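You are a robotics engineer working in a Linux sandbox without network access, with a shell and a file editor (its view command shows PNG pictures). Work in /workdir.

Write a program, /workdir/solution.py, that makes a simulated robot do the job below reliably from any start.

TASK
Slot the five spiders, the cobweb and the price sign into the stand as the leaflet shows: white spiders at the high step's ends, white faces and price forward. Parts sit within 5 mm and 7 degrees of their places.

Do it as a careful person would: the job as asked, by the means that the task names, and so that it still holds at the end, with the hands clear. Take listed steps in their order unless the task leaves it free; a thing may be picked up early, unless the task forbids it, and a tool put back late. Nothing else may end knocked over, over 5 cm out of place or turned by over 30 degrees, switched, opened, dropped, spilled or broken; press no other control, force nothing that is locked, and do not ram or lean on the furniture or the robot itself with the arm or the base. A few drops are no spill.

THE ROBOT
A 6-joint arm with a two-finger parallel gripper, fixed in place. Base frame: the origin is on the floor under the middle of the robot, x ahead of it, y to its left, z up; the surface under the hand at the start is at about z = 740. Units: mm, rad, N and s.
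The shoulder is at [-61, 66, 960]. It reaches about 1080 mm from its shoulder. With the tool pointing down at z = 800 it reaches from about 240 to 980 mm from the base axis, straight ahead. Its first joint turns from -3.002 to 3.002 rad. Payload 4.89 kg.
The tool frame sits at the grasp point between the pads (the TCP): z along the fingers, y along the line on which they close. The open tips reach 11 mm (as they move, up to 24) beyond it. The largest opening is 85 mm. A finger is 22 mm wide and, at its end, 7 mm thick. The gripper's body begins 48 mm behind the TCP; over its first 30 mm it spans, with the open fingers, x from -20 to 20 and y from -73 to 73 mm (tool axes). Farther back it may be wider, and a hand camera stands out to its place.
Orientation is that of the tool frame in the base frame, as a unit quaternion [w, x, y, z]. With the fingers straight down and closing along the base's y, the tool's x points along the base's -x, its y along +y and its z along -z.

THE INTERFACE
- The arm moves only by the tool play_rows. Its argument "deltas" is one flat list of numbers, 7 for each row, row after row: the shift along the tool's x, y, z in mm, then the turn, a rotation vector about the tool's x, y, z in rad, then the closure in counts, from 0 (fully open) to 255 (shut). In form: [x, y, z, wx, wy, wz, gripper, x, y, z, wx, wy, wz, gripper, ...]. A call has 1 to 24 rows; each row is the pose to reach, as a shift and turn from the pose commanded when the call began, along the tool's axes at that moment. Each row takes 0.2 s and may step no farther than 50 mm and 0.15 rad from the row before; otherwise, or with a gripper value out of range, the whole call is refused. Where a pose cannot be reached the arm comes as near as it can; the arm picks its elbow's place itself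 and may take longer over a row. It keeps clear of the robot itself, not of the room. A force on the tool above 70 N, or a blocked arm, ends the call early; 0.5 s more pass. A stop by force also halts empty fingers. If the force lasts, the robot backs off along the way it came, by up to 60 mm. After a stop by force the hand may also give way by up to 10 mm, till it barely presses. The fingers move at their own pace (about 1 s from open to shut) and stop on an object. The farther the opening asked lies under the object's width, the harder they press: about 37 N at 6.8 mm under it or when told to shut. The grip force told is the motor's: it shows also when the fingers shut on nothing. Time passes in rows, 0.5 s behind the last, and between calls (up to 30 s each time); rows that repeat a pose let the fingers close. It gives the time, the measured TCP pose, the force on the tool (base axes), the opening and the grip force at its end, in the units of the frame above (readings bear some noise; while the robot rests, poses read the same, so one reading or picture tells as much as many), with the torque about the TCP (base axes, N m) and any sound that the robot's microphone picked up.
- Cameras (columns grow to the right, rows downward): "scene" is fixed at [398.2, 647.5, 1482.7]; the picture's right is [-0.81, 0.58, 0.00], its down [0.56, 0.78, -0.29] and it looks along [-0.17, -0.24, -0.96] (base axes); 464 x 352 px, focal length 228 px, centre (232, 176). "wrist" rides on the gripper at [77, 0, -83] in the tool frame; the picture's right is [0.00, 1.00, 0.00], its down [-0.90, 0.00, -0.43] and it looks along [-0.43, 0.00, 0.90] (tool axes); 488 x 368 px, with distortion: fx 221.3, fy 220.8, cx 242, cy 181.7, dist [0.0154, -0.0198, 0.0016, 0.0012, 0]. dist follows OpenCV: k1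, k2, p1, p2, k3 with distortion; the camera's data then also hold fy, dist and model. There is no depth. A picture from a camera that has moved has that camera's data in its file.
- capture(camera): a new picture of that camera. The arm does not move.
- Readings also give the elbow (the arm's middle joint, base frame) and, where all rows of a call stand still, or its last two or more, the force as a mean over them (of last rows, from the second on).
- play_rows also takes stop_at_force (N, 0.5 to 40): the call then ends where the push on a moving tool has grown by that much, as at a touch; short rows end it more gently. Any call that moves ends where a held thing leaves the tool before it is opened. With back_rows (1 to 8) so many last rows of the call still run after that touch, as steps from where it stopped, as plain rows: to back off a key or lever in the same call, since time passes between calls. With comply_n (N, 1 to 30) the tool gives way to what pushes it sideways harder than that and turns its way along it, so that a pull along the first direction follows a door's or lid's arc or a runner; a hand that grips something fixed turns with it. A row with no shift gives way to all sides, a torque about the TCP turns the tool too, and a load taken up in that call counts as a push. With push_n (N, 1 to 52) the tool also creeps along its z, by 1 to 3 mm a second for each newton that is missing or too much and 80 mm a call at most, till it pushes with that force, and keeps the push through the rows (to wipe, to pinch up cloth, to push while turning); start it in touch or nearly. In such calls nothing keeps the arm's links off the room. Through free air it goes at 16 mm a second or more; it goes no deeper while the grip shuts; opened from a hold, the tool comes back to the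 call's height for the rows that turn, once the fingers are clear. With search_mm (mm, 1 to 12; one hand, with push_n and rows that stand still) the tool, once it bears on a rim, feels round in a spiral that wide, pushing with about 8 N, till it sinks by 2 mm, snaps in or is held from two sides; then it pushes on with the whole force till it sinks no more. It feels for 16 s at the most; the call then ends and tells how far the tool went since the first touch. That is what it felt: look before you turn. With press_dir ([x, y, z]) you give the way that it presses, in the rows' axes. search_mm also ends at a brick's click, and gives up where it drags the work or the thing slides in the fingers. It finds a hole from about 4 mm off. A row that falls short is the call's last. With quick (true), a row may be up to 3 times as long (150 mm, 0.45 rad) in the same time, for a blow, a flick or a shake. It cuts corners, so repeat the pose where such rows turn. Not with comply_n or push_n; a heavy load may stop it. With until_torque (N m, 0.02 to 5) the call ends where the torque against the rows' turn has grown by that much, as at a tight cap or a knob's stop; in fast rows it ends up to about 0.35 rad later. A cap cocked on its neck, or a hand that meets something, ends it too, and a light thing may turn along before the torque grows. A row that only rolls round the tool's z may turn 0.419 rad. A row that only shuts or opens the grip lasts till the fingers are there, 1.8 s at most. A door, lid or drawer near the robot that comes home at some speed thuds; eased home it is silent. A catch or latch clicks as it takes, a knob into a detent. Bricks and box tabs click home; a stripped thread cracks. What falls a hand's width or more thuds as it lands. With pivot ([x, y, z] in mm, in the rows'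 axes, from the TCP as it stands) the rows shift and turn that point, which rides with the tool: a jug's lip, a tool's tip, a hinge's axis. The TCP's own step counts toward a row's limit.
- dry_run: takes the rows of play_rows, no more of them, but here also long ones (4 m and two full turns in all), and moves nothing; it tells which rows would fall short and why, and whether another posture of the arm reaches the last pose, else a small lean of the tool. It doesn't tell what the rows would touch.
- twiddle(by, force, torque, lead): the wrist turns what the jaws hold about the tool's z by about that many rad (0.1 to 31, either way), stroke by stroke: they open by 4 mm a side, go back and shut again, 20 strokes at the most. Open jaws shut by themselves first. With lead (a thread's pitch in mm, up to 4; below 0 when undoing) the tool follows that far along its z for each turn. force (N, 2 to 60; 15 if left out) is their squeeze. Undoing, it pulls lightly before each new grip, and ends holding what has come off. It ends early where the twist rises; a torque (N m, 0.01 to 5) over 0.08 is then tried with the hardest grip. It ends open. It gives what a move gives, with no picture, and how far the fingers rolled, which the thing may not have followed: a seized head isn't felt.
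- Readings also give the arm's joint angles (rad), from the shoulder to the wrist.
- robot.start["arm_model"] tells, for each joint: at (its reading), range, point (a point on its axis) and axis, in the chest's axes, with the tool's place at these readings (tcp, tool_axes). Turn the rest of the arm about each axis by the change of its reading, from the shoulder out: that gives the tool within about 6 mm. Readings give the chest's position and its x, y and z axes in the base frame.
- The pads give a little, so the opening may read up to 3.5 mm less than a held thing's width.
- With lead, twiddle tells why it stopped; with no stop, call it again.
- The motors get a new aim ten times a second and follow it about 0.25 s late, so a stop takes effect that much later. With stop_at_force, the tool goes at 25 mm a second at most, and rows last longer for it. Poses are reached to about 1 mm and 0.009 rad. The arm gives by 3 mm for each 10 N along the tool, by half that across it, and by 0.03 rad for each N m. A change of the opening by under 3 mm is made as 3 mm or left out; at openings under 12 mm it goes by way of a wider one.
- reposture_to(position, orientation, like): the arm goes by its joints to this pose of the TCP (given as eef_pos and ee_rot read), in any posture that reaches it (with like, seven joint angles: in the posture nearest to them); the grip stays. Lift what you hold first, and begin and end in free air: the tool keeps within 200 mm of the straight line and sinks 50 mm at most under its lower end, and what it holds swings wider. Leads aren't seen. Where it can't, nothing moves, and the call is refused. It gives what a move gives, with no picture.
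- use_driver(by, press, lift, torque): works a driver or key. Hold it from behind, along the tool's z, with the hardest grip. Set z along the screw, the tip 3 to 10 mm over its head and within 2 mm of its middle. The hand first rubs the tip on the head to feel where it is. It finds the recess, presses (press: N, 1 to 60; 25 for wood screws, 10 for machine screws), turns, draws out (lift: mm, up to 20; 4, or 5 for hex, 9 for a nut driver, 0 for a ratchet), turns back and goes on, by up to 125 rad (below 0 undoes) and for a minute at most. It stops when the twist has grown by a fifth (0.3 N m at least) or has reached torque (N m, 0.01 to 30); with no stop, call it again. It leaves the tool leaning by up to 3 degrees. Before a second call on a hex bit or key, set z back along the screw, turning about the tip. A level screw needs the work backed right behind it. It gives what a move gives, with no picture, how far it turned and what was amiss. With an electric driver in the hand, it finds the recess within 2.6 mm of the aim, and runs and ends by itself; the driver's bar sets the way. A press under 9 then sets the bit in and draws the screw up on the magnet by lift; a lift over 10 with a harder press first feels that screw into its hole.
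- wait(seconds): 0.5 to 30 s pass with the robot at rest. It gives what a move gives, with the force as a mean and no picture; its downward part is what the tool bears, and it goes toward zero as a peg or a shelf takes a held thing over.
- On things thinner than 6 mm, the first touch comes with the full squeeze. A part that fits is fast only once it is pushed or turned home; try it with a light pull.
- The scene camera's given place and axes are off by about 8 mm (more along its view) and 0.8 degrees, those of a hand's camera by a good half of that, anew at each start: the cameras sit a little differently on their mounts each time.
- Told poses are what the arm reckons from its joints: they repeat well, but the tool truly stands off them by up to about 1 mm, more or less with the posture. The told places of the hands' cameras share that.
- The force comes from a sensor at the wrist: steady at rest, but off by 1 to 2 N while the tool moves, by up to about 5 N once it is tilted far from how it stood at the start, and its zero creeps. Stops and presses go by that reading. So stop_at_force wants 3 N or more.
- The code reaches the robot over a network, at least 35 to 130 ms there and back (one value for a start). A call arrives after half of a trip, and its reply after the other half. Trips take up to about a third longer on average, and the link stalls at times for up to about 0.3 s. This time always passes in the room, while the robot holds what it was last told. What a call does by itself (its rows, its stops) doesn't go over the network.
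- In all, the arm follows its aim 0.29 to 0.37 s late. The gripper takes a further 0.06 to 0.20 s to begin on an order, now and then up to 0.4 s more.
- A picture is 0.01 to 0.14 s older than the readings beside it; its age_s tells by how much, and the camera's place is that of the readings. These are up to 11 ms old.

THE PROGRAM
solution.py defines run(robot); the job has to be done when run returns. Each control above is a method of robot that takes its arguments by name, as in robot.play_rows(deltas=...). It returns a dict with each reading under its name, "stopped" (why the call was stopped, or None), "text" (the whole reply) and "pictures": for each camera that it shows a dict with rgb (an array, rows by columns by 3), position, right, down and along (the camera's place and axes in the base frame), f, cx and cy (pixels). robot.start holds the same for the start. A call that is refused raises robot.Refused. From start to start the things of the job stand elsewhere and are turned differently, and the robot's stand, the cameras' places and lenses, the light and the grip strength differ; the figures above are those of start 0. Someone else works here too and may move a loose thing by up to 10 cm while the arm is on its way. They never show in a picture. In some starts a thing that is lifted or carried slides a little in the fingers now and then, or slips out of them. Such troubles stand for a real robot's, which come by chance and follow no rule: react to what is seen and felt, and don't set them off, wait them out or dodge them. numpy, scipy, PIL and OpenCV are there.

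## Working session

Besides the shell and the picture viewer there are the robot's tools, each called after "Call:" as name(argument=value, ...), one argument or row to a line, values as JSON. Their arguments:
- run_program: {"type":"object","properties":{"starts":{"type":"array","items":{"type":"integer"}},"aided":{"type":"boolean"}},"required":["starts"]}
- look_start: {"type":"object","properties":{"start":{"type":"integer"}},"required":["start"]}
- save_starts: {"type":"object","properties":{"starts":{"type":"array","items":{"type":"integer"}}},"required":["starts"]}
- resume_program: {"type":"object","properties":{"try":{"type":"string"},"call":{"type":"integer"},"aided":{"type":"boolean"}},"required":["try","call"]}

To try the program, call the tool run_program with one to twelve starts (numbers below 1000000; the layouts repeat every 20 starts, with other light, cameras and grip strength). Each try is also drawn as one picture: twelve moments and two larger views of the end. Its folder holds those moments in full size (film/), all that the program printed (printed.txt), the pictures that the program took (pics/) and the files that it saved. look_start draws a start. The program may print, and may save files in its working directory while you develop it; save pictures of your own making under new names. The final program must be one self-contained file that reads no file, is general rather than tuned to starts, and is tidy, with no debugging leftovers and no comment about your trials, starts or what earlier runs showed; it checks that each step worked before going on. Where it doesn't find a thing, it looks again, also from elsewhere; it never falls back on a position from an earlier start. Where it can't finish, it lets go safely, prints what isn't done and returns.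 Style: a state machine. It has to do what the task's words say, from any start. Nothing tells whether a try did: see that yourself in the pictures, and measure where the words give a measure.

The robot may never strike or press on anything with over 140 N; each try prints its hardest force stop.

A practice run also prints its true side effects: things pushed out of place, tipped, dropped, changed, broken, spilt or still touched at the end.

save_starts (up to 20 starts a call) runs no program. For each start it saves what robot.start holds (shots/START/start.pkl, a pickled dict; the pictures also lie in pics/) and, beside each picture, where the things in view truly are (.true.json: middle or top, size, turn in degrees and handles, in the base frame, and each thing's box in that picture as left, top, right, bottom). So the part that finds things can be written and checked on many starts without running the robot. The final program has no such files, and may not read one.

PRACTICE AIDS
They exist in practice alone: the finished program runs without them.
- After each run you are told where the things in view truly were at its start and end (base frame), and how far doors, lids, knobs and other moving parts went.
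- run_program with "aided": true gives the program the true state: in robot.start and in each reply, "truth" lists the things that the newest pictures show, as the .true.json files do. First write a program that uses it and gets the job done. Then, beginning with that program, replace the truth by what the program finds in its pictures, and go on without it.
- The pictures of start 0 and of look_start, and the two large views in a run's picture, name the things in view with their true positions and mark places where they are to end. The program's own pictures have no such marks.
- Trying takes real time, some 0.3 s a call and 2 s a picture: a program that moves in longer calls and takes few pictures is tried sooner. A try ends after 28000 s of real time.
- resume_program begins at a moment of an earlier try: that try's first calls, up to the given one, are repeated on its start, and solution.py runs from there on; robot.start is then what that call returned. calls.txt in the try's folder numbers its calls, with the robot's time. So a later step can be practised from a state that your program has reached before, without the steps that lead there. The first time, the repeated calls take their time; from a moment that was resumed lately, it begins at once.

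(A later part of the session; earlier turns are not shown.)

```bash
cd /workdir/dev; wc -l *.py; cat mk.sh final.sh res.sh rc.sh lg.sh st.sh; cat a_base.py b_arm.py
```

```text
   61 a_base.py
  173 b_arm.py
   89 c_shapes.py
  197 d_view.py
   70 dbg.py
   38 e_collect.py
   24 e_drop.py
  218 e_parts.py
   15 e_reach.py
   18 e_swing.py
   15 e_t.py
  611 f_job.py
   18 load.py
   26 t_ba.py
   16 t_cal.py
   25 t_cal2.py
    6 t_fall.py
   19 t_lay.py
   20 t_res.py
   14 t_scan.py
   23 t_score.py
   57 t_score2.py
   12 t_score3.py
   10 t_shape.py
   32 t_sim.py
 1807 total
cd /workdir/dev
cat a_base.py b_arm.py c_shapes.py d_view.py e_parts.py f_job.py dbg.py $1 > ../solution.py
python -c "import ast;ast.parse(open('../solution.py').read())"
cd /workdir/dev
cat a_base.py b_arm.py c_shapes.py d_view.py e_parts.py f_job.py | grep -v '#D$' > ../solution.py
python -m pyflakes ../solution.py 2>/dev/null; python -c "import ast;ast.parse(open('../solution.py').read())"; wc ../solution.py
# usage: res.sh run_folder call [extra files]
cd /workdir/dev
python -c "
import base64,sys
print('_RESUME = (%d, %r)' % (int('$2'), base64.b64encode(open('../runs/$1/s%03d.pkl' % int('$2'),'rb').read()).decode()))" > /tmp/res.py
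sh mk.sh "/tmp/res.py $3 $4"
cd /workdir/runs; for d in "$@"; do echo "=== $d"; grep 'DROP\|FELL\|SKIP\|TROUBLE\|close\|rooms\|down\|pinched\|in hand\|!!\|no route\|GRASP\|END'"$X" $d/log.txt | sed 's/array//g; s/np.float64//g; s/  */ /g' | cut -c1-${W:-190}; done
# compact log
cd /workdir/runs; for d in "$@"; do echo "=== $d"; grep -v '^  \[v' $d/log.txt | grep -v '^  parts' | grep -v '^> \(feel\|insert\|release\|check\|grasp\|regrip \|sight\|carry\)' | grep -v '^> choose\|^> survey\|^> find\|^> cal\|hold \|released' | sed 's/np.int64//g; s/  */ /g; s/tilt 90 h [0-9.]*//' | cut -c1-${W:-260}; done
cd /workdir; for d in runs/$1_start*; do echo == $d; grep -h 'DROP\|FELL\|SKIP\|TROUBLE\|return_to_rest\|GRASP\|no route\|!!' $d/log.txt | uniq | cut -c1-${W:-200}; echo -n 'early: '; grep 'feel early' $d/log.txt | awk '{printf "%.0f ", $3}'; echo picks $(grep -c '> carry' $d/log.txt) pecks $(grep -c peck $d/log.txt) placed $(grep -c released $d/log.txt); done
"""Slots five spiders, a cobweb and a price sign into a stepped stand, in the leaflet's order.

Lengths are in mm, angles in rad, poses are 4x4 matrices in the base frame. The stand and the
cut-outs share one convention: x to the right seen from the front, y to the back, z up.
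"""
from functools import lru_cache
from itertools import product

import cv2
import numpy as np
from scipy.ndimage import grey_closing, map_coordinates, uniform_filter, uniform_filter1d
from scipy.optimize import least_squares, minimize
from scipy.spatial.transform import Rotation
from scipy.stats import siegelslopes

# ---------------------------------------------------------------- geometry

X, Y, Z = np.eye(3)
inv = np.linalg.inv
rad = np.radians


def shift(x=0.0, y=0.0, z=0.0):
    pose = np.eye(4)
    pose[:3, 3] = x, y, z
    return pose


def turn(vector):
    pose = np.eye(4)
    pose[:3, :3] = cv2.Rodrigues(np.array(vector, float))[0]
    return pose


def upright(x, y, z, yaw):
    return shift(x, y, z) @ turn(Z * yaw)


def apply(pose, points):
    return np.asarray(points, float) @ pose[:3, :3].T + pose[:3, 3]


def yaw_of(pose):
    return np.arctan2(-pose[0, 1], pose[1, 1])


def wrap(angle):
    return (angle + np.pi) % (2 * np.pi) - np.pi


def attitude(yaw, tilt=0.0, lean=0.0):
    """The tool pointing down, then tilted in the plane of its pads and leant across it."""
    return turn(Z * yaw) @ turn(X * lean) @ turn(Y * (np.pi - tilt))


def angles_of(pose):
    yaw, lean = yaw_of(pose), np.arcsin(pose[2, 1])
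    along = attitude(yaw, 0, lean)[:3, :3].T @ pose[:3, 2]
    return np.array([yaw, np.arctan2(-along[0], along[2]), lean])


# ---------------------------------------------------------------- the arm

TABLE = 740.0
TIPS = 24.0                         # shut finger tips beyond the TCP
ARM_AXIS = np.array([60.0, 0.0])    # the first joint
SHOULDER_HEIGHT, ARM_LENGTH = 960.0, 805.0
WRIST_BACK, WRIST_ASIDE, WRIST_AHEAD = 242.0, 134.0, 100.0
CAMERA = shift(77, 0, -83) @ turn(Y * -0.4446) @ turn(Z * np.pi / 2)
OPEN, AJAR, FREE, LOOSE, SHUT = 0, 180, 215, 238, 255
HAND = np.array([                   # boxes round the hand in the tool frame: middle, half size
    [0, 0, 5, 11, 20, 19], [0, 0, -30, 20, 55, 18], [0, 0, -65, 20, 70, 20],
    [0, 0, -100, 40, 45, 50], [70, 0, -85, 38, 18, 25], [0, 0, -225, 55, 55, 80]], float)
WIDE_HAND = np.vstack([[0, 0, -8, 11, 48, 10], [0, 0, -35, 15, 70, 17], [0, 0, -65, 20, 73, 20], HAND[3:]])


class Trouble(Exception):
    """A step could not be done. The text says why."""


class Dropped(Trouble):
    """The fingers lost what they held."""


def jaws_for(opening):
    return round(SHUT - 3 * opening)


def tips_at(opening):
    """How far the finger tips reach beyond the TCP at an opening."""
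    return np.sqrt(57.5 ** 2 - (opening / 2 - 5.7) ** 2) - 33


def polar(position):
    x, y = position[:2] - ARM_AXIS
    return np.hypot(x, y), np.arctan2(y, x)


def heading(pose):
    """The first joint's angle at a tool pose."""
    radius, bearing = polar(apply(pose, -Z * WRIST_BACK))
    return bearing - np.arcsin(min(1.0, WRIST_ASIDE / radius))


def wrist_roll(pose):
    """The last joint's angle at a tool pose. It cannot pass through half a turn."""
    across = turn(Z * heading(pose))[:3, 1]
    return np.arctan2(across @ pose[:3, 0], across @ pose[:3, 1])


def within_reach(pose):
    """The pose, drawn toward the base as far as the stretched arm needs it."""
    wrist = apply(pose, -Z * WRIST_BACK)
    radius, bearing = polar(wrist)
    most = np.hypot(np.sqrt(ARM_LENGTH ** 2 - (wrist[2] - SHOULDER_HEIGHT) ** 2) + WRIST_AHEAD, WRIST_ASIDE)
    return shift(*turn(Z * bearing)[:3, 0] * min(0, most - radius)) @ pose


def line(start, goal, step, bow=0.0, hump=0.0):
    """Poses from start to goal, turning the way round that the wrist allows.

    The way is straight, or bowed away from the base and humped upward by so much.
    """
    first, last = (np.r_[pose[:3, 3], angles_of(pose)] for pose in (start, goal))
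    for values, pose in ((first, start), (last, goal)):
        values[3] = heading(pose) + wrap(values[3] - heading(pose))
    change = last - first
    length = np.linalg.norm(change[:3]) + 3 * (abs(bow) + hump)
    count = int(max(length / step, np.abs(change[3:]).sum() / 0.12)) + 1
    detour = apply(turn(Z * polar(first + change / 2)[1]), [bow, 0, hump])
    poses = []
    for share in np.arange(1, count + 1) / count:
        values = first + change * share
        poses.append(shift(*values[:3] + detour * np.sin(np.pi * share)) @ attitude(*values[3:]))
    return poses


def clearance(pose, boxes, points):
    """How near boxes that ride with the tool come to any of the points."""
    beyond = np.abs(apply(inv(pose), points)[:, None] - boxes[:, :3]) - boxes[:, 3:]
    return np.linalg.norm(np.maximum(beyond, 0), axis=2).min()


def lowest(pose, boxes):
    """How far down boxes that ride with the tool reach."""
    return (apply(pose, boxes[:, :3])[:, 2] - boxes[:, 3:] @ np.abs(pose[2, :3])).min()


def looking(eye, target, yaw):
    """The tool pose that puts the hand camera at eye, facing target."""
    along = (target - eye) / np.linalg.norm(target - eye)
    right = turn(Z * yaw)[:3, 1]
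    right = right - along * (right @ along)
    right /= np.linalg.norm(right)
    camera = shift(*eye)
    camera[:3, :3] = np.column_stack([right, np.cross(along, right), along])
    return camera @ inv(CAMERA)


class Arm:
    def __init__(self, robot):
        self.robot = robot
        self.reading = robot.start
        self.jaws, self.shut = OPEN, False

    @property
    def pose(self):
        w, x, y, z = self.reading["ee_rot"]
        return shift(*self.reading["eef_pos"]) @ turn(Rotation.from_quat([x, y, z, w]).as_rotvec())

    @property
    def force(self):
        return np.array(self.reading["wrist_force"])

    @property
    def holding(self):
        return self.jaws == SHUT and self.reading["finger_gap"] > 1.2

    def rows(self, poses):
        back, rows, before = inv(self.pose), [], np.zeros(3)
        for pose in poses:
            step = back @ pose
            vector = Rotation.from_matrix(step[:3, :3]).as_rotvec()
            if np.linalg.norm(vector - before) > np.pi:     # past half a turn: go on the same way round
                vector *= 1 - 2 * np.pi / np.linalg.norm(vector)
            rows += [*step[:3, 3], *vector, self.jaws]
            before = vector
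        return [float(value) for value in rows]

    def can_follow(self, path):
        sparse = [path[i] for i in np.unique(np.linspace(0, len(path) - 1, 24).astype(int))]
        try:
            reply = self.robot.dry_run(deltas=self.rows(sparse))
            if reply.get("would fall short"): trace('  dry', reply['text'].replace('\n', ' | ')[17:120], sparse[-1][:3, 3].round())  #D
            return not reply.get("would fall short")
        except self.robot.Refused:
            trace('  dry refused')  #D
            return False

    def follow(self, path, stop_at=None):
        """Goes through these poses. Tells whether a touch of stop_at newtons ended it early."""
        options = {"stop_at_force": stop_at} if stop_at else {}
        held = self.holding and self.shut
        self.shut = self.jaws == SHUT
        for part in np.array_split(path, -(-len(path) // 24)):
            try:
                self.reading = self.robot.play_rows(deltas=self.rows(part), **options)
            except self.robot.Refused as refusal:
                raise Trouble(f"a move was refused: {refusal}")
            stopped = self.reading["stopped"]
            if held and not self.holding:
                raise Dropped("it slipped out of the fingers")
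            if stopped and stop_at and "as was asked" in stopped:
                return True
            if stopped or "out of reach" in self.reading["text"]:
                trace('  !!', self.reading['text'].replace('\n', ' | '))  #D
                raise Trouble(stopped or "the arm fell short")
        return False

    def move(self, goal, step=40.0, stop_at=None):
        return self.follow(line(self.pose, goal, step), stop_at)

    def rise(self, height, step=40.0):
        self.move(shift(z=height) @ self.pose, step)

    def set_jaws(self, jaws):
        self.jaws = jaws
        self.follow([self.pose])

    def picture(self):
        self.follow([self.pose])
        return self.robot.capture(camera="wrist")["pictures"]["wrist"]
```

```bash
cd /workdir/dev; cat f_job.py | head -520
```

```text
# ---------------------------------------------------------------- the job

# The leaflet's steps: which cut-out goes into which slot.
LEAFLET = (("cobweb", 0), ("brown spider", 1), ("white spider", 2), ("white spider", 3),
           ("brown spider", 4), ("brown spider", 5), ("price sign", 6))
CARRY_TIPS = {"cobweb": 98.0, "brown spider": 24.0, "white spider": 24.0, "price sign": 15.0}
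LOW_REST = -59.0        # far enough forward on the low step for the hand to clear the high row
CLUTTER = 115.0         # whatever crosses the table keeps this high above it
SLIDE = 60.0            # how far a cut-out can slide down and still be in the fingers


def grip_at(x, z, side, tilt=0.0):
    """The tool in a cut-out's frame, its tips at x, z. The camera is on side +1 or -1 of x."""
    return shift(x, 0, z) @ attitude(np.pi * (side > 0), -tilt) @ shift(z=-TIPS)


def ways_in(kind, slot):
    """The ways to take a cut-out to a slot: carrying grip, places to set it down, last grip.

    It is carried deep in the fingers. Where the hand would then meet what is already in the
    stand, it is stood on a step and taken anew: from the side in front of the cobweb, higher up
    in the low row.
    """
    x, y, z = SLOTS[slot]
    for side in (1, -1):
        carry = grip_at(0, CARRY_TIPS[kind], side)
        beside, low = (x, y - 12, z), (x, LOW_REST, STEPS[0][2])
        if slot == 1:
            for first, (out, up, tilt) in product(((-side * 95, y - 12, z), low), ((35, 30, 60), (45, 32, 45))):
                yield carry, [first, beside], grip_at(-side * out, up, side, rad(tilt))
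        elif z < STEPS[1][2]:
            yield carry, [low], grip_at(-27 * np.sign(x), 47 if kind == "price sign" else 56, side)
        else:
            yield carry, [beside], carry


def pinches(shape):
    """The ways to take a lying cut-out by its edges, with one corner of each finger.

    The tool leans toward the cut-out's top, so that it still points down when that stands up.
    """
    width, z = shape.waist
    return [shift(0, 1.5, z) @ attitude(np.pi / 2, tilt) @ shift(11, 0, -tips_at(width))
            for tilt in rad([45, 37, 53, 30, 60] if z > 30 else [30, 25])]


class Part:
    def __init__(self, kind, pose, score=1.0):
        self.kind, self.pose, self.score = kind, pose, score
        self.shape = SHAPES[kind]


class Job:
    """A state machine: each state is a method that gives the next state."""

    def __init__(self, robot):
        self.robot, self.arm = robot, Arm(robot)
        self.mount, self.stand, self.table = np.eye(4), None, TABLE
        self.loose = []         # cut-outs seen standing on the table
        self.placed = {}        # slot number: kind
        self.part = self.slot = None
        self.grip = self.carry_grip = self.next_grip = self.last_grip = None
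        self.rests = []         # where the held cut-out is still to be set down
        self.rails = []         # where cut-outs stood and none stands now
        self.fallen = None      # the pose of one that fell, with the face that shows as its front
        self.face_shows = True  # whether that is its true front
        self.visits = {}
        self.skipped = []  #D

    def run(self):
        state, setbacks = self.find_stand, 0
        state = _T.get('state') or state  #D
        while state:
            try:
                snap(self, state)  #D
                state = state()
            except Dropped as trouble:
                print(f"{state.__name__}: {trouble}")
                trace('DROP', self.part.kind, state.__name__, self.arm.reading['clock'], 'moved', (self.arm.pose @ inv(self.grip) - self.part.pose)[:3, 3])  #D
                state = self.search
            except Trouble as trouble:
                print(f"{state.__name__}: {trouble}")
                trace('TROUBLE', state.__name__, trouble)  #D
                setbacks += 1
                state = self.back_off if setbacks < 4 else self.give_up if setbacks < 6 else None
        for kind, slot in self.todo():
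            print(f"Not done: no {kind} is in slot {slot + 1}.")

    def todo(self):
        return [(kind, slot) for kind, slot in LEAFLET if slot not in self.placed
                and slot not in self.skipped  #D
                ]

    def limit(self, what, most):
        key = what, self.slot
        self.visits[key] = self.visits.get(key, 0) + 1
        if self.visits[key] > most:
            raise Trouble(f"too many tries to {what}")

    # ------------------------------------------------------------ getting about

    def look(self):
        view = View(self.arm.picture(), self.mount)
        keep(self, view)  #D
        return view

    def seat_of(self, slot):
        return self.stand @ shift(*SLOTS[slot] - Z * SLOT_DEPTH)

    def obstacles(self):
        """Points on the stand and on the cut-outs, and points on the leaflet's side of the stand."""
        known, beyond = [np.zeros((1, 3))], np.zeros((1, 3))
        known += [apply(part.pose, part.shape.rim(15)) for part in self.loose]
        if self.stand is not None:
            known += [apply(self.stand, step_points(0, 15))]
            known += [apply(self.seat_of(slot), SHAPES[kind].rim(15)) for slot, kind in self.placed.items()]
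            outward = upright(*self.stand[:3, 3], polar(self.stand[:3, 3])[1])
            depth = max(260, 160 + apply(inv(outward) @ self.stand, step_points(0, 2))[:, 0].max())
            beyond = apply(outward, [[depth - 0.4 * abs(y) - 0.36 * (270 - z), y, z]
                                     for y in range(-240, 241, 30) for z in range(120, 271, 30)])
        return np.vstack(known), beyond

    def boxes(self):
        """Boxes round the hand and what it holds, with room for that to slide."""
        hand = HAND if self.fallen is None else WIDE_HAND
        if not self.arm.holding:
            return hand
        rim = apply(inv(self.grip), np.vstack([self.part.shape.rim(15), [[0, 0, -SLIDE * 0.7]]]))
        return np.vstack([hand, np.r_[(rim.max(0) + rim.min(0)) / 2, np.ptp(rim, axis=0) / 2]])

    def route(self, goal):
        """A way up, over and down to goal that is clear and in reach; None if there is none."""
        known, beyond = self.obstacles()
        boxes, start = self.boxes(), self.arm.pose
        step = 12 if self.arm.holding else 40

        def cleared(pose):
            pose = shift(z=max(0, TABLE + CLUTTER - lowest(pose, boxes))) @ pose
            while clearance(pose, boxes, known) < 20:
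                pose = shift(z=10) @ pose
            return pose

        first, last, swings = cleared(start), cleared(goal), []
        for bow in (0, 70, -70, -150):
            for hump in (0, 40, 80, 130):
                swing = [within_reach(pose) for pose in line(first, last, 40, bow, hump)]
                if min(clearance(pose, boxes, known) for pose in swing) > 15:
                    nearness = sum(max(0, 30 - clearance(pose, boxes, beyond)) for pose in swing)
                    swings.append((abs(bow) + hump + 3 * nearness, bow, hump))
        for _, bow, hump in sorted(swings)[:6]:
            path = line(start, first, step) + line(first, last, max(step, 20), bow, hump) + line(last, goal, step)
            path = [within_reach(pose) for pose in path[:-1]] + [goal]
            if self.arm.can_follow(path):
                return path
        return None

    def travel(self, *goals):
        """Goes to the first of these poses that can be reached. Tells whether there was one."""
        for goal in goals:
            path = self.route(goal)
            if path:
                self.arm.follow(path)
                return True
        trace('  no route', [g[:3, 3] for g in goals])  #D
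        return False

    def view_of(self, target, yaw, back, height):
        """Looks at a point from so far back and above. None if the arm cannot get there."""
        eyes = [apply(upright(*target, yaw), [-back * share, 0, height - lower])
                for share, lower in ((1, 0), (0.6, 30), (1.4, 30), (0.2, 60))]
        return self.look() if self.travel(*(looking(eye, target, yaw) for eye in eyes)) else None

    # ------------------------------------------------------------ states: finding things

    def find_stand(self):
        self.limit("find the stand", 3)
        scene = View(self.robot.capture(camera="scene")["pictures"]["scene"])
        here = polar(self.arm.pose[:3, 3])[1]
        places = [apply(upright(*ARM_AXIS, TABLE, here + aside), X * 600) for aside in (0, -0.6, 0.6, -1.2, 1.2)]
        hint = spot_stand(scene)
        if hint is not None:
            places.insert(0, hint)
        for place in places:
            view = self.view_of(place, polar(place)[1], 90, 400)
            stand = view and guess_stand(view, self.table)
            if stand is not None:
                self.stand = stand
                return self.carry if self.arm.holding else self.calibrate_camera
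        raise Trouble("the stand was not found")

    def calibrate_camera(self):
        ahead, views = polar(self.stand[:3, 3])[1] - 0.25, []
        end = 130 * np.sign(self.stand[:3, 0] @ turn(Z * ahead)[:3, 1])
        for yaw, back, aside, along in ((-2.4, 0, 0, -end), (-0.8, 100, 0, end), (0, 40, 60, 0),
                                        (0.8, 20, -60, -end), (2.4, 100, 0, end)):
            target = apply(self.stand, [along, 0, 70])
            eyes = [apply(upright(*target, ahead + yaw), [-back - more, aside, 220]) for more in (0, 50, -50, 100)]
            if self.travel(*(looking(eye, target, ahead + yaw) for eye in eyes)):
                views.append(self.look())
        result = views and calibrate(views, self.stand)
        if not result:
            return self.find_stand
        self.mount, self.stand = result
        self.table = self.stand[2, 3]
        return self.survey

    def lacking(self):
        """The kinds of which fewer have been seen than are still to be placed."""
        wanted, seen = [kind for kind, _ in self.todo()], [part.kind for part in self.loose]
        return [kind for kind in SHAPES if seen.count(kind) < wanted.count(kind)]

    def note_parts(self, view, middle):
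        """Adds the cut-outs seen round middle. Of two in one place the likelier stays."""
        middle = np.r_[middle[:2], self.table + RAIL_FLOOR]
        kinds = sorted({kind for kind, _ in self.todo()})
        seen = [Part(kind, pose, score) for score, kind, pose in find_parts(view, middle, 190, kinds)]
        parts, self.loose = self.loose + seen, []
        for part in sorted(parts, key=lambda part: -part.score - 0.2 * (part.kind == "white spider")):
            x, y, _ = np.abs(apply(inv(self.stand), part.pose[:3, 3]))
            apart = all(np.linalg.norm((part.pose - other.pose)[:2, 3]) > 35 for other in self.loose)
            if apart and (x > HALF_LENGTH + 20 or y > 90):
                self.loose.append(part)
        trace('  parts', [(p.kind[:3], p.pose[:2, 3].round(), round(np.degrees(yaw_of(p.pose))), round(p.score, 2)) for p in self.loose])  #D

    def survey(self):
        self.limit("find the cut-outs", 3)
        self.arm.jaws = OPEN
        bearing = polar(self.stand[:3, 3])[1]
        outward = upright(*self.stand[:3, 3], bearing)
        for out, aside in ((-60, -320), (80, 320), (60, -320), (-20, 320), (-100, -200), (100, 450),
                           (-100, -450), (0, 200), (-200, 300), (-200, -300), (200, -300), (200, 300)):
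            if not self.lacking():
                break
            place = apply(outward, [out, aside, 0])
            view = self.view_of(apply(outward, [out + 40, aside, 0]), bearing - 0.15, 200, 380)
            if view:
                self.note_parts(view, place)
        return self.choose

    def choose(self):
        """Picks the leaflet's next step, a cut-out for it and a way to hold that."""
        if not self.todo():
            return self.finish
        kind, self.slot = self.todo()[0]
        parts = [part for part in self.loose if part.kind == kind]
        if not parts:
            return self.survey
        seat = self.seat_of(self.slot)
        around = np.vstack([self.obstacles()[1]] + [apply(part.pose, part.shape.rim(15)) for part in self.loose])

        def cost(option):
            part, (carry, rests, last) = option
            tools = self.stand @ shift(*rests[0]) @ last, seat @ last
            rolls = [wrist_roll(pose) for pose in (part.pose @ carry, seat @ carry, *tools)]
            cramped = max(0, *(330 - polar(apply(tool, -Z * WRIST_BACK))[0] for tool in tools))
            crowded = max(0, *(40 - clearance(tool, HAND, around) for tool in tools))
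            camera_out = abs(apply(shift(*SLOTS[self.slot]) @ last, CAMERA[:3, 3])[0]) > 170
            return (np.linalg.norm((part.pose - seat)[:2, 3]) / 300 + abs(rolls[1] - rolls[0]) / 3
                    + 10 * max(0, np.abs(rolls).max() - 2.7) + cramped / 30 + crowded / 10 + camera_out
                    + (rests[-1][2] - rests[0][2]) / 25 - 2 * part.score)

        for part, (carry, rests, last) in sorted(product(parts, ways_in(kind, self.slot)), key=cost):
            if all(self.route(pose) for pose in (part.pose @ carry, self.stand @ shift(*rests[0]) @ last, seat @ last)):
                self.part, self.rests = part, rests
                self.grip, self.carry_grip, self.last_grip = carry, carry, last
                trace('  chose', kind, part.pose[:2, 3], np.array(rests[0]), apply(last, Z * TIPS), np.degrees(angles_of(last)), 'roll', np.array([wrist_roll(p) for p in (part.pose @ carry, seat @ carry, seat @ last)]))  #D
                return self.sight
        raise Trouble(f"the arm cannot take a {kind} to its slot")

    # ------------------------------------------------------------ states: fetching

    def sight(self):
        """Looks at the cut-out from close by, just before taking it."""
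        self.limit("take the cut-out", 6)
        part = self.part
        self.arm.jaws = AJAR
        height = max(125 - CARRY_TIPS[part.kind], 82)
        if not self.travel(*(part.pose @ shift(0, -front, height) @ self.grip for front in (85, 110, 60))):
            raise Trouble(f"the {part.kind} is out of reach")
        view = self.look()
        pose, score = refit_part([view], part.kind, part.pose, (0, 1, 3, 5))
        trace('  sight', round(score, 2), six(inv(part.pose) @ pose), truth(self, part.kind, pose))  #D
        if score < SURE[part.kind] or not right_colour(view, part.kind, pose):
            self.loose = [other for other in self.loose if np.linalg.norm((other.pose - pose)[:2, 3]) > 200]
            return self.survey
        part.pose = upright(*pose[:3, 3], yaw_of(pose))
        return self.grasp

    def take_hold(self, pose):
        """Shuts the fingers on the cut-out standing at pose, and notes how it then lies in them."""
        self.arm.set_jaws(SHUT)
        grip = inv(pose) @ self.arm.pose
        yaw, tilt, _ = angles_of(grip)
        x, _, z = apply(grip, Z * TIPS)
        self.grip = shift(x, 0, z) @ attitude(np.pi * round(yaw / np.pi), tilt) @ shift(z=-TIPS)
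        trace('  hold', self.arm.reading['finger_gap'], self.arm.reading['gripper_force'], six(inv(self.grip) @ grip), self.arm.force @ pose[:3, :3])  #D
        return self.arm.holding

    def grasp(self):
        arm, goal = self.arm, self.part.pose @ self.grip
        above = shift(z=arm.pose[2, 3] - goal[2, 3]) @ goal
        arm.move(above)
        if arm.move(goal, 5, stop_at=6) or not self.take_hold(self.part.pose):
            trace('  GRASP FAILED', six(inv(goal) @ arm.pose), arm.force)  #D
            arm.set_jaws(AJAR)
            arm.move(above, 10)
            return self.choose
        self.loose.remove(self.part)
        self.rails.append(self.part.pose)
        arm.rise(14, 4)
        return self.carry

    def carry(self):
        """Takes the cut-out to above the stand and makes sure where the slot is."""
        self.limit("find the slot", 8)
        x, y = self.rests[0][0], min(self.rests[0][1], SLOTS[self.slot, 1] - 35)
        heights = (154, 134) if self.slot == 0 else (185, 150)
        if not self.travel(*(self.stand @ shift(x, y, up) @ self.grip for up in heights)):
            raise Trouble("the stand is out of reach")
        view = self.look()
        stand = fit_stand(view, self.stand, self.slot)
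        trace('  stand', stand is not None and six(inv(self.stand) @ stand), [k for k, _ in match_slots(view, self.stand, 4)])  #D
        if stand is None:
            return self.find_stand
        self.stand = stand
        self.arm.move(self.rest() @ shift(z=SLIDE + 5) @ self.grip, 12)
        return self.feel

    # ------------------------------------------------------------ states: slotting in

    def rest(self):
        return self.stand @ shift(*self.rests[0])

    def foot(self, place):
        """Where the held cut-out's foot is reckoned to be, seen from a place."""
        return (inv(place) @ self.arm.pose @ inv(self.grip))[:3, 3]

    def touch_down(self):
        """Lowers the foot onto the step. Gives how much sooner it touched than reckoned."""
        rest = self.rest()
        near = rest @ shift(z=min(4, self.foot(rest)[2])) @ self.grip
        path = line(self.arm.pose, near, 2.5) + line(near, rest @ shift(z=-8) @ self.grip, 1.0)
        if not self.arm.follow(path, stop_at=3):
            raise Trouble("the step was not where it was seen")
        early = self.foot(rest)[2]
        self.grip = shift(z=early) @ self.grip
        return early

    def feel(self, settled=False):
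        """Stands the cut-out beside its slot, and finds out how it lies in the fingers."""
        self.limit("set the cut-out down", 16)
        early = self.touch_down()
        along = measure_held(self.look(), self.part.shape, self.arm.pose @ inv(self.grip))
        trace('  feel early', early.round(2), 'band', along and round(along, 2), 'tips', apply(self.grip, Z * TIPS), truth(self, self.part.kind, self.arm.pose @ inv(self.grip)))  #D
        along = along or 0.0
        self.grip = shift(-along) @ self.grip
        slid = abs(early) > 1.5 or (abs(along) > 1.5 and not settled)
        astray = self.last_grip is not self.carry_grip and np.linalg.norm((self.grip - self.last_grip)[:3, 3]) > 3.5
        if slid or astray:
            upright_room = self.slot != 1 or len(self.rests) > 1
            self.next_grip = shift(z=14) @ self.carry_grip if slid and upright_room else self.last_grip
            return self.regrip
        if len(self.rests) == 1:
            return self.insert
        self.rests = self.rests[1:]
        above = self.rest() @ shift(z=6) @ self.grip
        self.arm.rise(above[2, 3] - self.arm.pose[2, 3], 12)
        self.arm.move(above, 12)
        return self.feel

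    def regrip(self):
        """Lets the cut-out stand straight between loose fingers, and takes it anew."""
        arm, rest = self.arm, self.rest()
        x, y, _ = self.foot(rest)
        standing = rest @ shift(x, y)
        tips, goal = arm.pose @ shift(z=TIPS), standing @ self.next_grip @ shift(z=TIPS)
        higher = shift(z=np.clip(goal[2, 3] - tips[2, 3], 0, 16)) @ tips
        arm.set_jaws(LOOSE)
        arm.follow([pose @ shift(z=-TIPS) for pose in line(tips, higher, 6) + line(higher, goal, 6)])
        if not self.take_hold(standing):
            raise Dropped("it slipped out of the fingers")
        arm.rise(3)
        return self.feel_again

    def feel_again(self):
        return self.feel(settled=True)

    def probe(self, mouth, depth, doubt):
        """Feels for a slot with light touches, each where the earlier ones make it likeliest.

        Pushes the cut-out home there. Tells whether it went in, to within doubt mm.
        """
        arm = self.arm
        x, y = np.meshgrid(*[np.arange(-6, 6.1, 0.2)] * 2, indexing="ij")
        spread = (x / 1.3) ** 2 + (y / doubt) ** 2
        belief = np.exp(-spread / 0.8) + 0.02 * np.exp(-spread / 8)
        for _ in range(8):
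            best = uniform_filter(belief, 8).argmax()
            aim = mouth @ shift(x.flat[best], y.flat[best])
            for _ in range(3):
                arm.move(aim @ shift(z=1.5 + doubt) @ self.grip, 6)
                if np.abs(self.foot(aim)[:2]).max() < 0.45:
                    break
            free = arm.force
            arm.move(aim @ shift(z=-4) @ self.grip, 1.0, stop_at=3)
            trace('  peck', apply(inv(mouth), aim[:3, 3])[:2], self.foot(mouth), (arm.force - free) @ mouth[:3, :3])  #D
            if self.foot(mouth)[2] < -0.5:
                arm.move(aim @ shift(z=-depth - 1 - doubt) @ self.grip, 1.0, stop_at=7)
                trace('  push', self.foot(mouth), (arm.force - free) @ mouth[:3, :3])  #D
            foot = self.foot(mouth)
            if foot[2] < 1.5 * doubt - depth:
                return True
            miss = np.maximum(np.abs(x - foot[0]), np.abs(y - foot[1]))
            if foot[2] < 0.5 - doubt:       # caught on the chamfer, which pushes toward the middle
                push = (arm.force - free) @ mouth[:3, :3]
                toward = ramp((x - foot[0]) * push[0] + (y - foot[1]) * push[1], -0.4, 0.4)
                belief *= 0.05 + ramp(miss, 2.2, 1.5) * ramp(miss, 0.2, 0.8) * toward
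            else:
                belief *= 0.1 + ramp(miss, 0.7, 1.3)
            arm.rise(2 + doubt - foot[2])
            if foot[2] > 2 * doubt - 1:
                break
        return False

    def insert(self):
        self.arm.rise(3)
        went_in = self.probe(self.stand @ shift(*SLOTS[self.slot]), SLOT_DEPTH, doubt=1.0)
        return self.release if went_in else self.return_to_rest

    def return_to_rest(self):
        self.limit("slot the cut-out in", 3)
        self.arm.move(self.rest() @ shift(z=max(3, self.foot(self.rest())[2])) @ self.grip, 6)
        self.touch_down()
        self.next_grip = shift(z=14) @ self.carry_grip if self.last_grip is self.carry_grip else self.last_grip
        return self.regrip

    def release(self):
        self.arm.set_jaws(AJAR if self.last_grip is self.carry_grip else FREE)
        self.placed[self.slot] = self.part.kind
        trace('  released F', self.arm.force @ self.stand[:3, :3])  #D
        self.arm.rise(self.part.shape.height + 15 - apply(self.grip, Z * TIPS)[2], 8)
        return self.check

    def check(self):
        """Looks whether the cut-out has stayed in its slot, if need be from several places."""
        seat, kind = self.seat_of(self.slot), self.part.kind
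        self.arm.jaws = AJAR
        tips = max(self.part.shape.height + 30, 185 - SLOTS[self.slot, 2])
        places = [seat @ shift(y=-front) @ grip_at(0, tips + higher, side)
                  for front, higher in ((70, 0), (110, -25), (130, 20)) for side in (1, -1)]
        places[:2] = sorted(places[:2], key=lambda pose: abs(wrist_roll(pose) - wrist_roll(self.arm.pose)))
        for place in places:
            if self.travel(place):
                view = self.look()
                pose, score = refit_part([view], kind, seat, (0, 2, 3, 4))
                x, _, z = apply(inv(seat), pose[:3, 3])
                trace('  seated', self.slot, round(score, 2), six(inv(seat) @ pose), right_colour(view, kind, pose), truth(self, kind, seat))  #D
                if score > SURE[kind] and abs(x) < 4 and -8 < z < 4 and pose[2, 2] > np.cos(rad(6)):
                    return self.choose
        del self.placed[self.slot]
        raise Dropped("it did not stay in its slot")

    def finish(self):
        self.arm.rise(40)
        print("All seven cut-outs are in their slots.")
        trace('END', [(k, truth(self, kind, self.seat_of(k), True)) for k, kind in self.placed.items()])  #D

    # ------------------------------------------------------------ states: setbacks

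    def views_round(self, place, height):
        """Pictures of a place from three sides."""
        bearing, views = polar(place)[1], []
        for yaw in (-0.2, -2.2, 1.9):
            views.append(self.view_of(place, bearing + yaw, 0.35 * height, height))
        return [view for view in views if view]

    def search(self):
        """Looks for a cut-out that was dropped: back in its rails, or round where it fell."""
        self.limit("find what was dropped", 5)
        kind, home = self.part.kind, self.part.pose[:3, 3]
        lost = np.r_[apply(self.arm.pose, Z * TIPS)[:2], self.table]
        self.arm.jaws, self.fallen = OPEN, None
        view = self.view_of(home, yaw_of(self.part.pose) + np.pi / 2, 140, 330)
        if view:
            self.note_parts(view, home)
            if kind not in self.lacking():
                return self.choose
        standing = [part.pose for part in self.loose] + [self.seat_of(slot) for slot in self.placed]
        for aside in (np.zeros(3), 200 * X, 200 * Y, -200 * X, -200 * Y):
            views = self.views_round(lost + aside, 330)
            score, pose = find_fallen(views, kind, lost + aside, 160, standing)
            trace('  FELL', round(score, 2), pose is not None and (apply(pose, Z * self.part.shape.height / 2), np.degrees(np.arccos([-pose[2, 1], pose[2, 2]]))), [(t['centre'], t['yaw'], t['tilt']) for t in _T['truth'] or [] if _KIND.get(t['name']) == self.part.kind and t['tilt'] not in range(86, 95)], 'from', home)  #D
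            if score > SURE[kind] - 0.1:
                self.fallen = pose
                return self.pinch
        raise Trouble(f"the dropped {kind} was not found")

    def room_for(self, tool):
        """How much room the wide open hand has, coming straight down to a pose."""
        known, beyond = self.obstacles()
        above = [shift(z=height) @ tool for height in (0, 20, 50, 90)]
        return min(lowest(tool, WIDE_HAND[1:]) - self.table - 8, clearance(tool, WIDE_HAND, beyond) + 10,
                   *(clearance(pose, WIDE_HAND, known) for pose in above))

    def holders(self, grip):
        """Where a pinched cut-out can be stood, best first: the mouth, and whether of its own slot."""
        either_way = self.part.kind in ("cobweb", "brown spider")
        options = []
        for turned in (False, True):
            about = turn(Z * np.pi * turned)
            if (either_way or turned != self.face_shows) and self.part.shape.waist[1] > 30:
                options.append((self.stand @ shift(*SLOTS[self.slot]) @ about, True))
            options += [(rail @ shift(z=RAIL_DEPTH) @ about, False) for rail in self.rails
                        if all(np.linalg.norm((rail - part.pose)[:3, 3]) > 30 for part in self.loose)]
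        rooms = [self.room_for(mouth @ shift(z=-SLOT_DEPTH) @ grip) for mouth, _ in options]
        order = np.argsort([-min(room, 20) - 10 * own for room, (_, own) in zip(rooms, options)], kind="stable")
        trace('  holders', [(round(r), o[1]) for r, o in zip(rooms, options)])  #D
        return (options[i] for i in order if rooms[i] > 4
                and all(self.route(options[i][0] @ shift(0, y, z) @ grip) for y, z in ((0, -SLOT_DEPTH), (-30, 60))))
```

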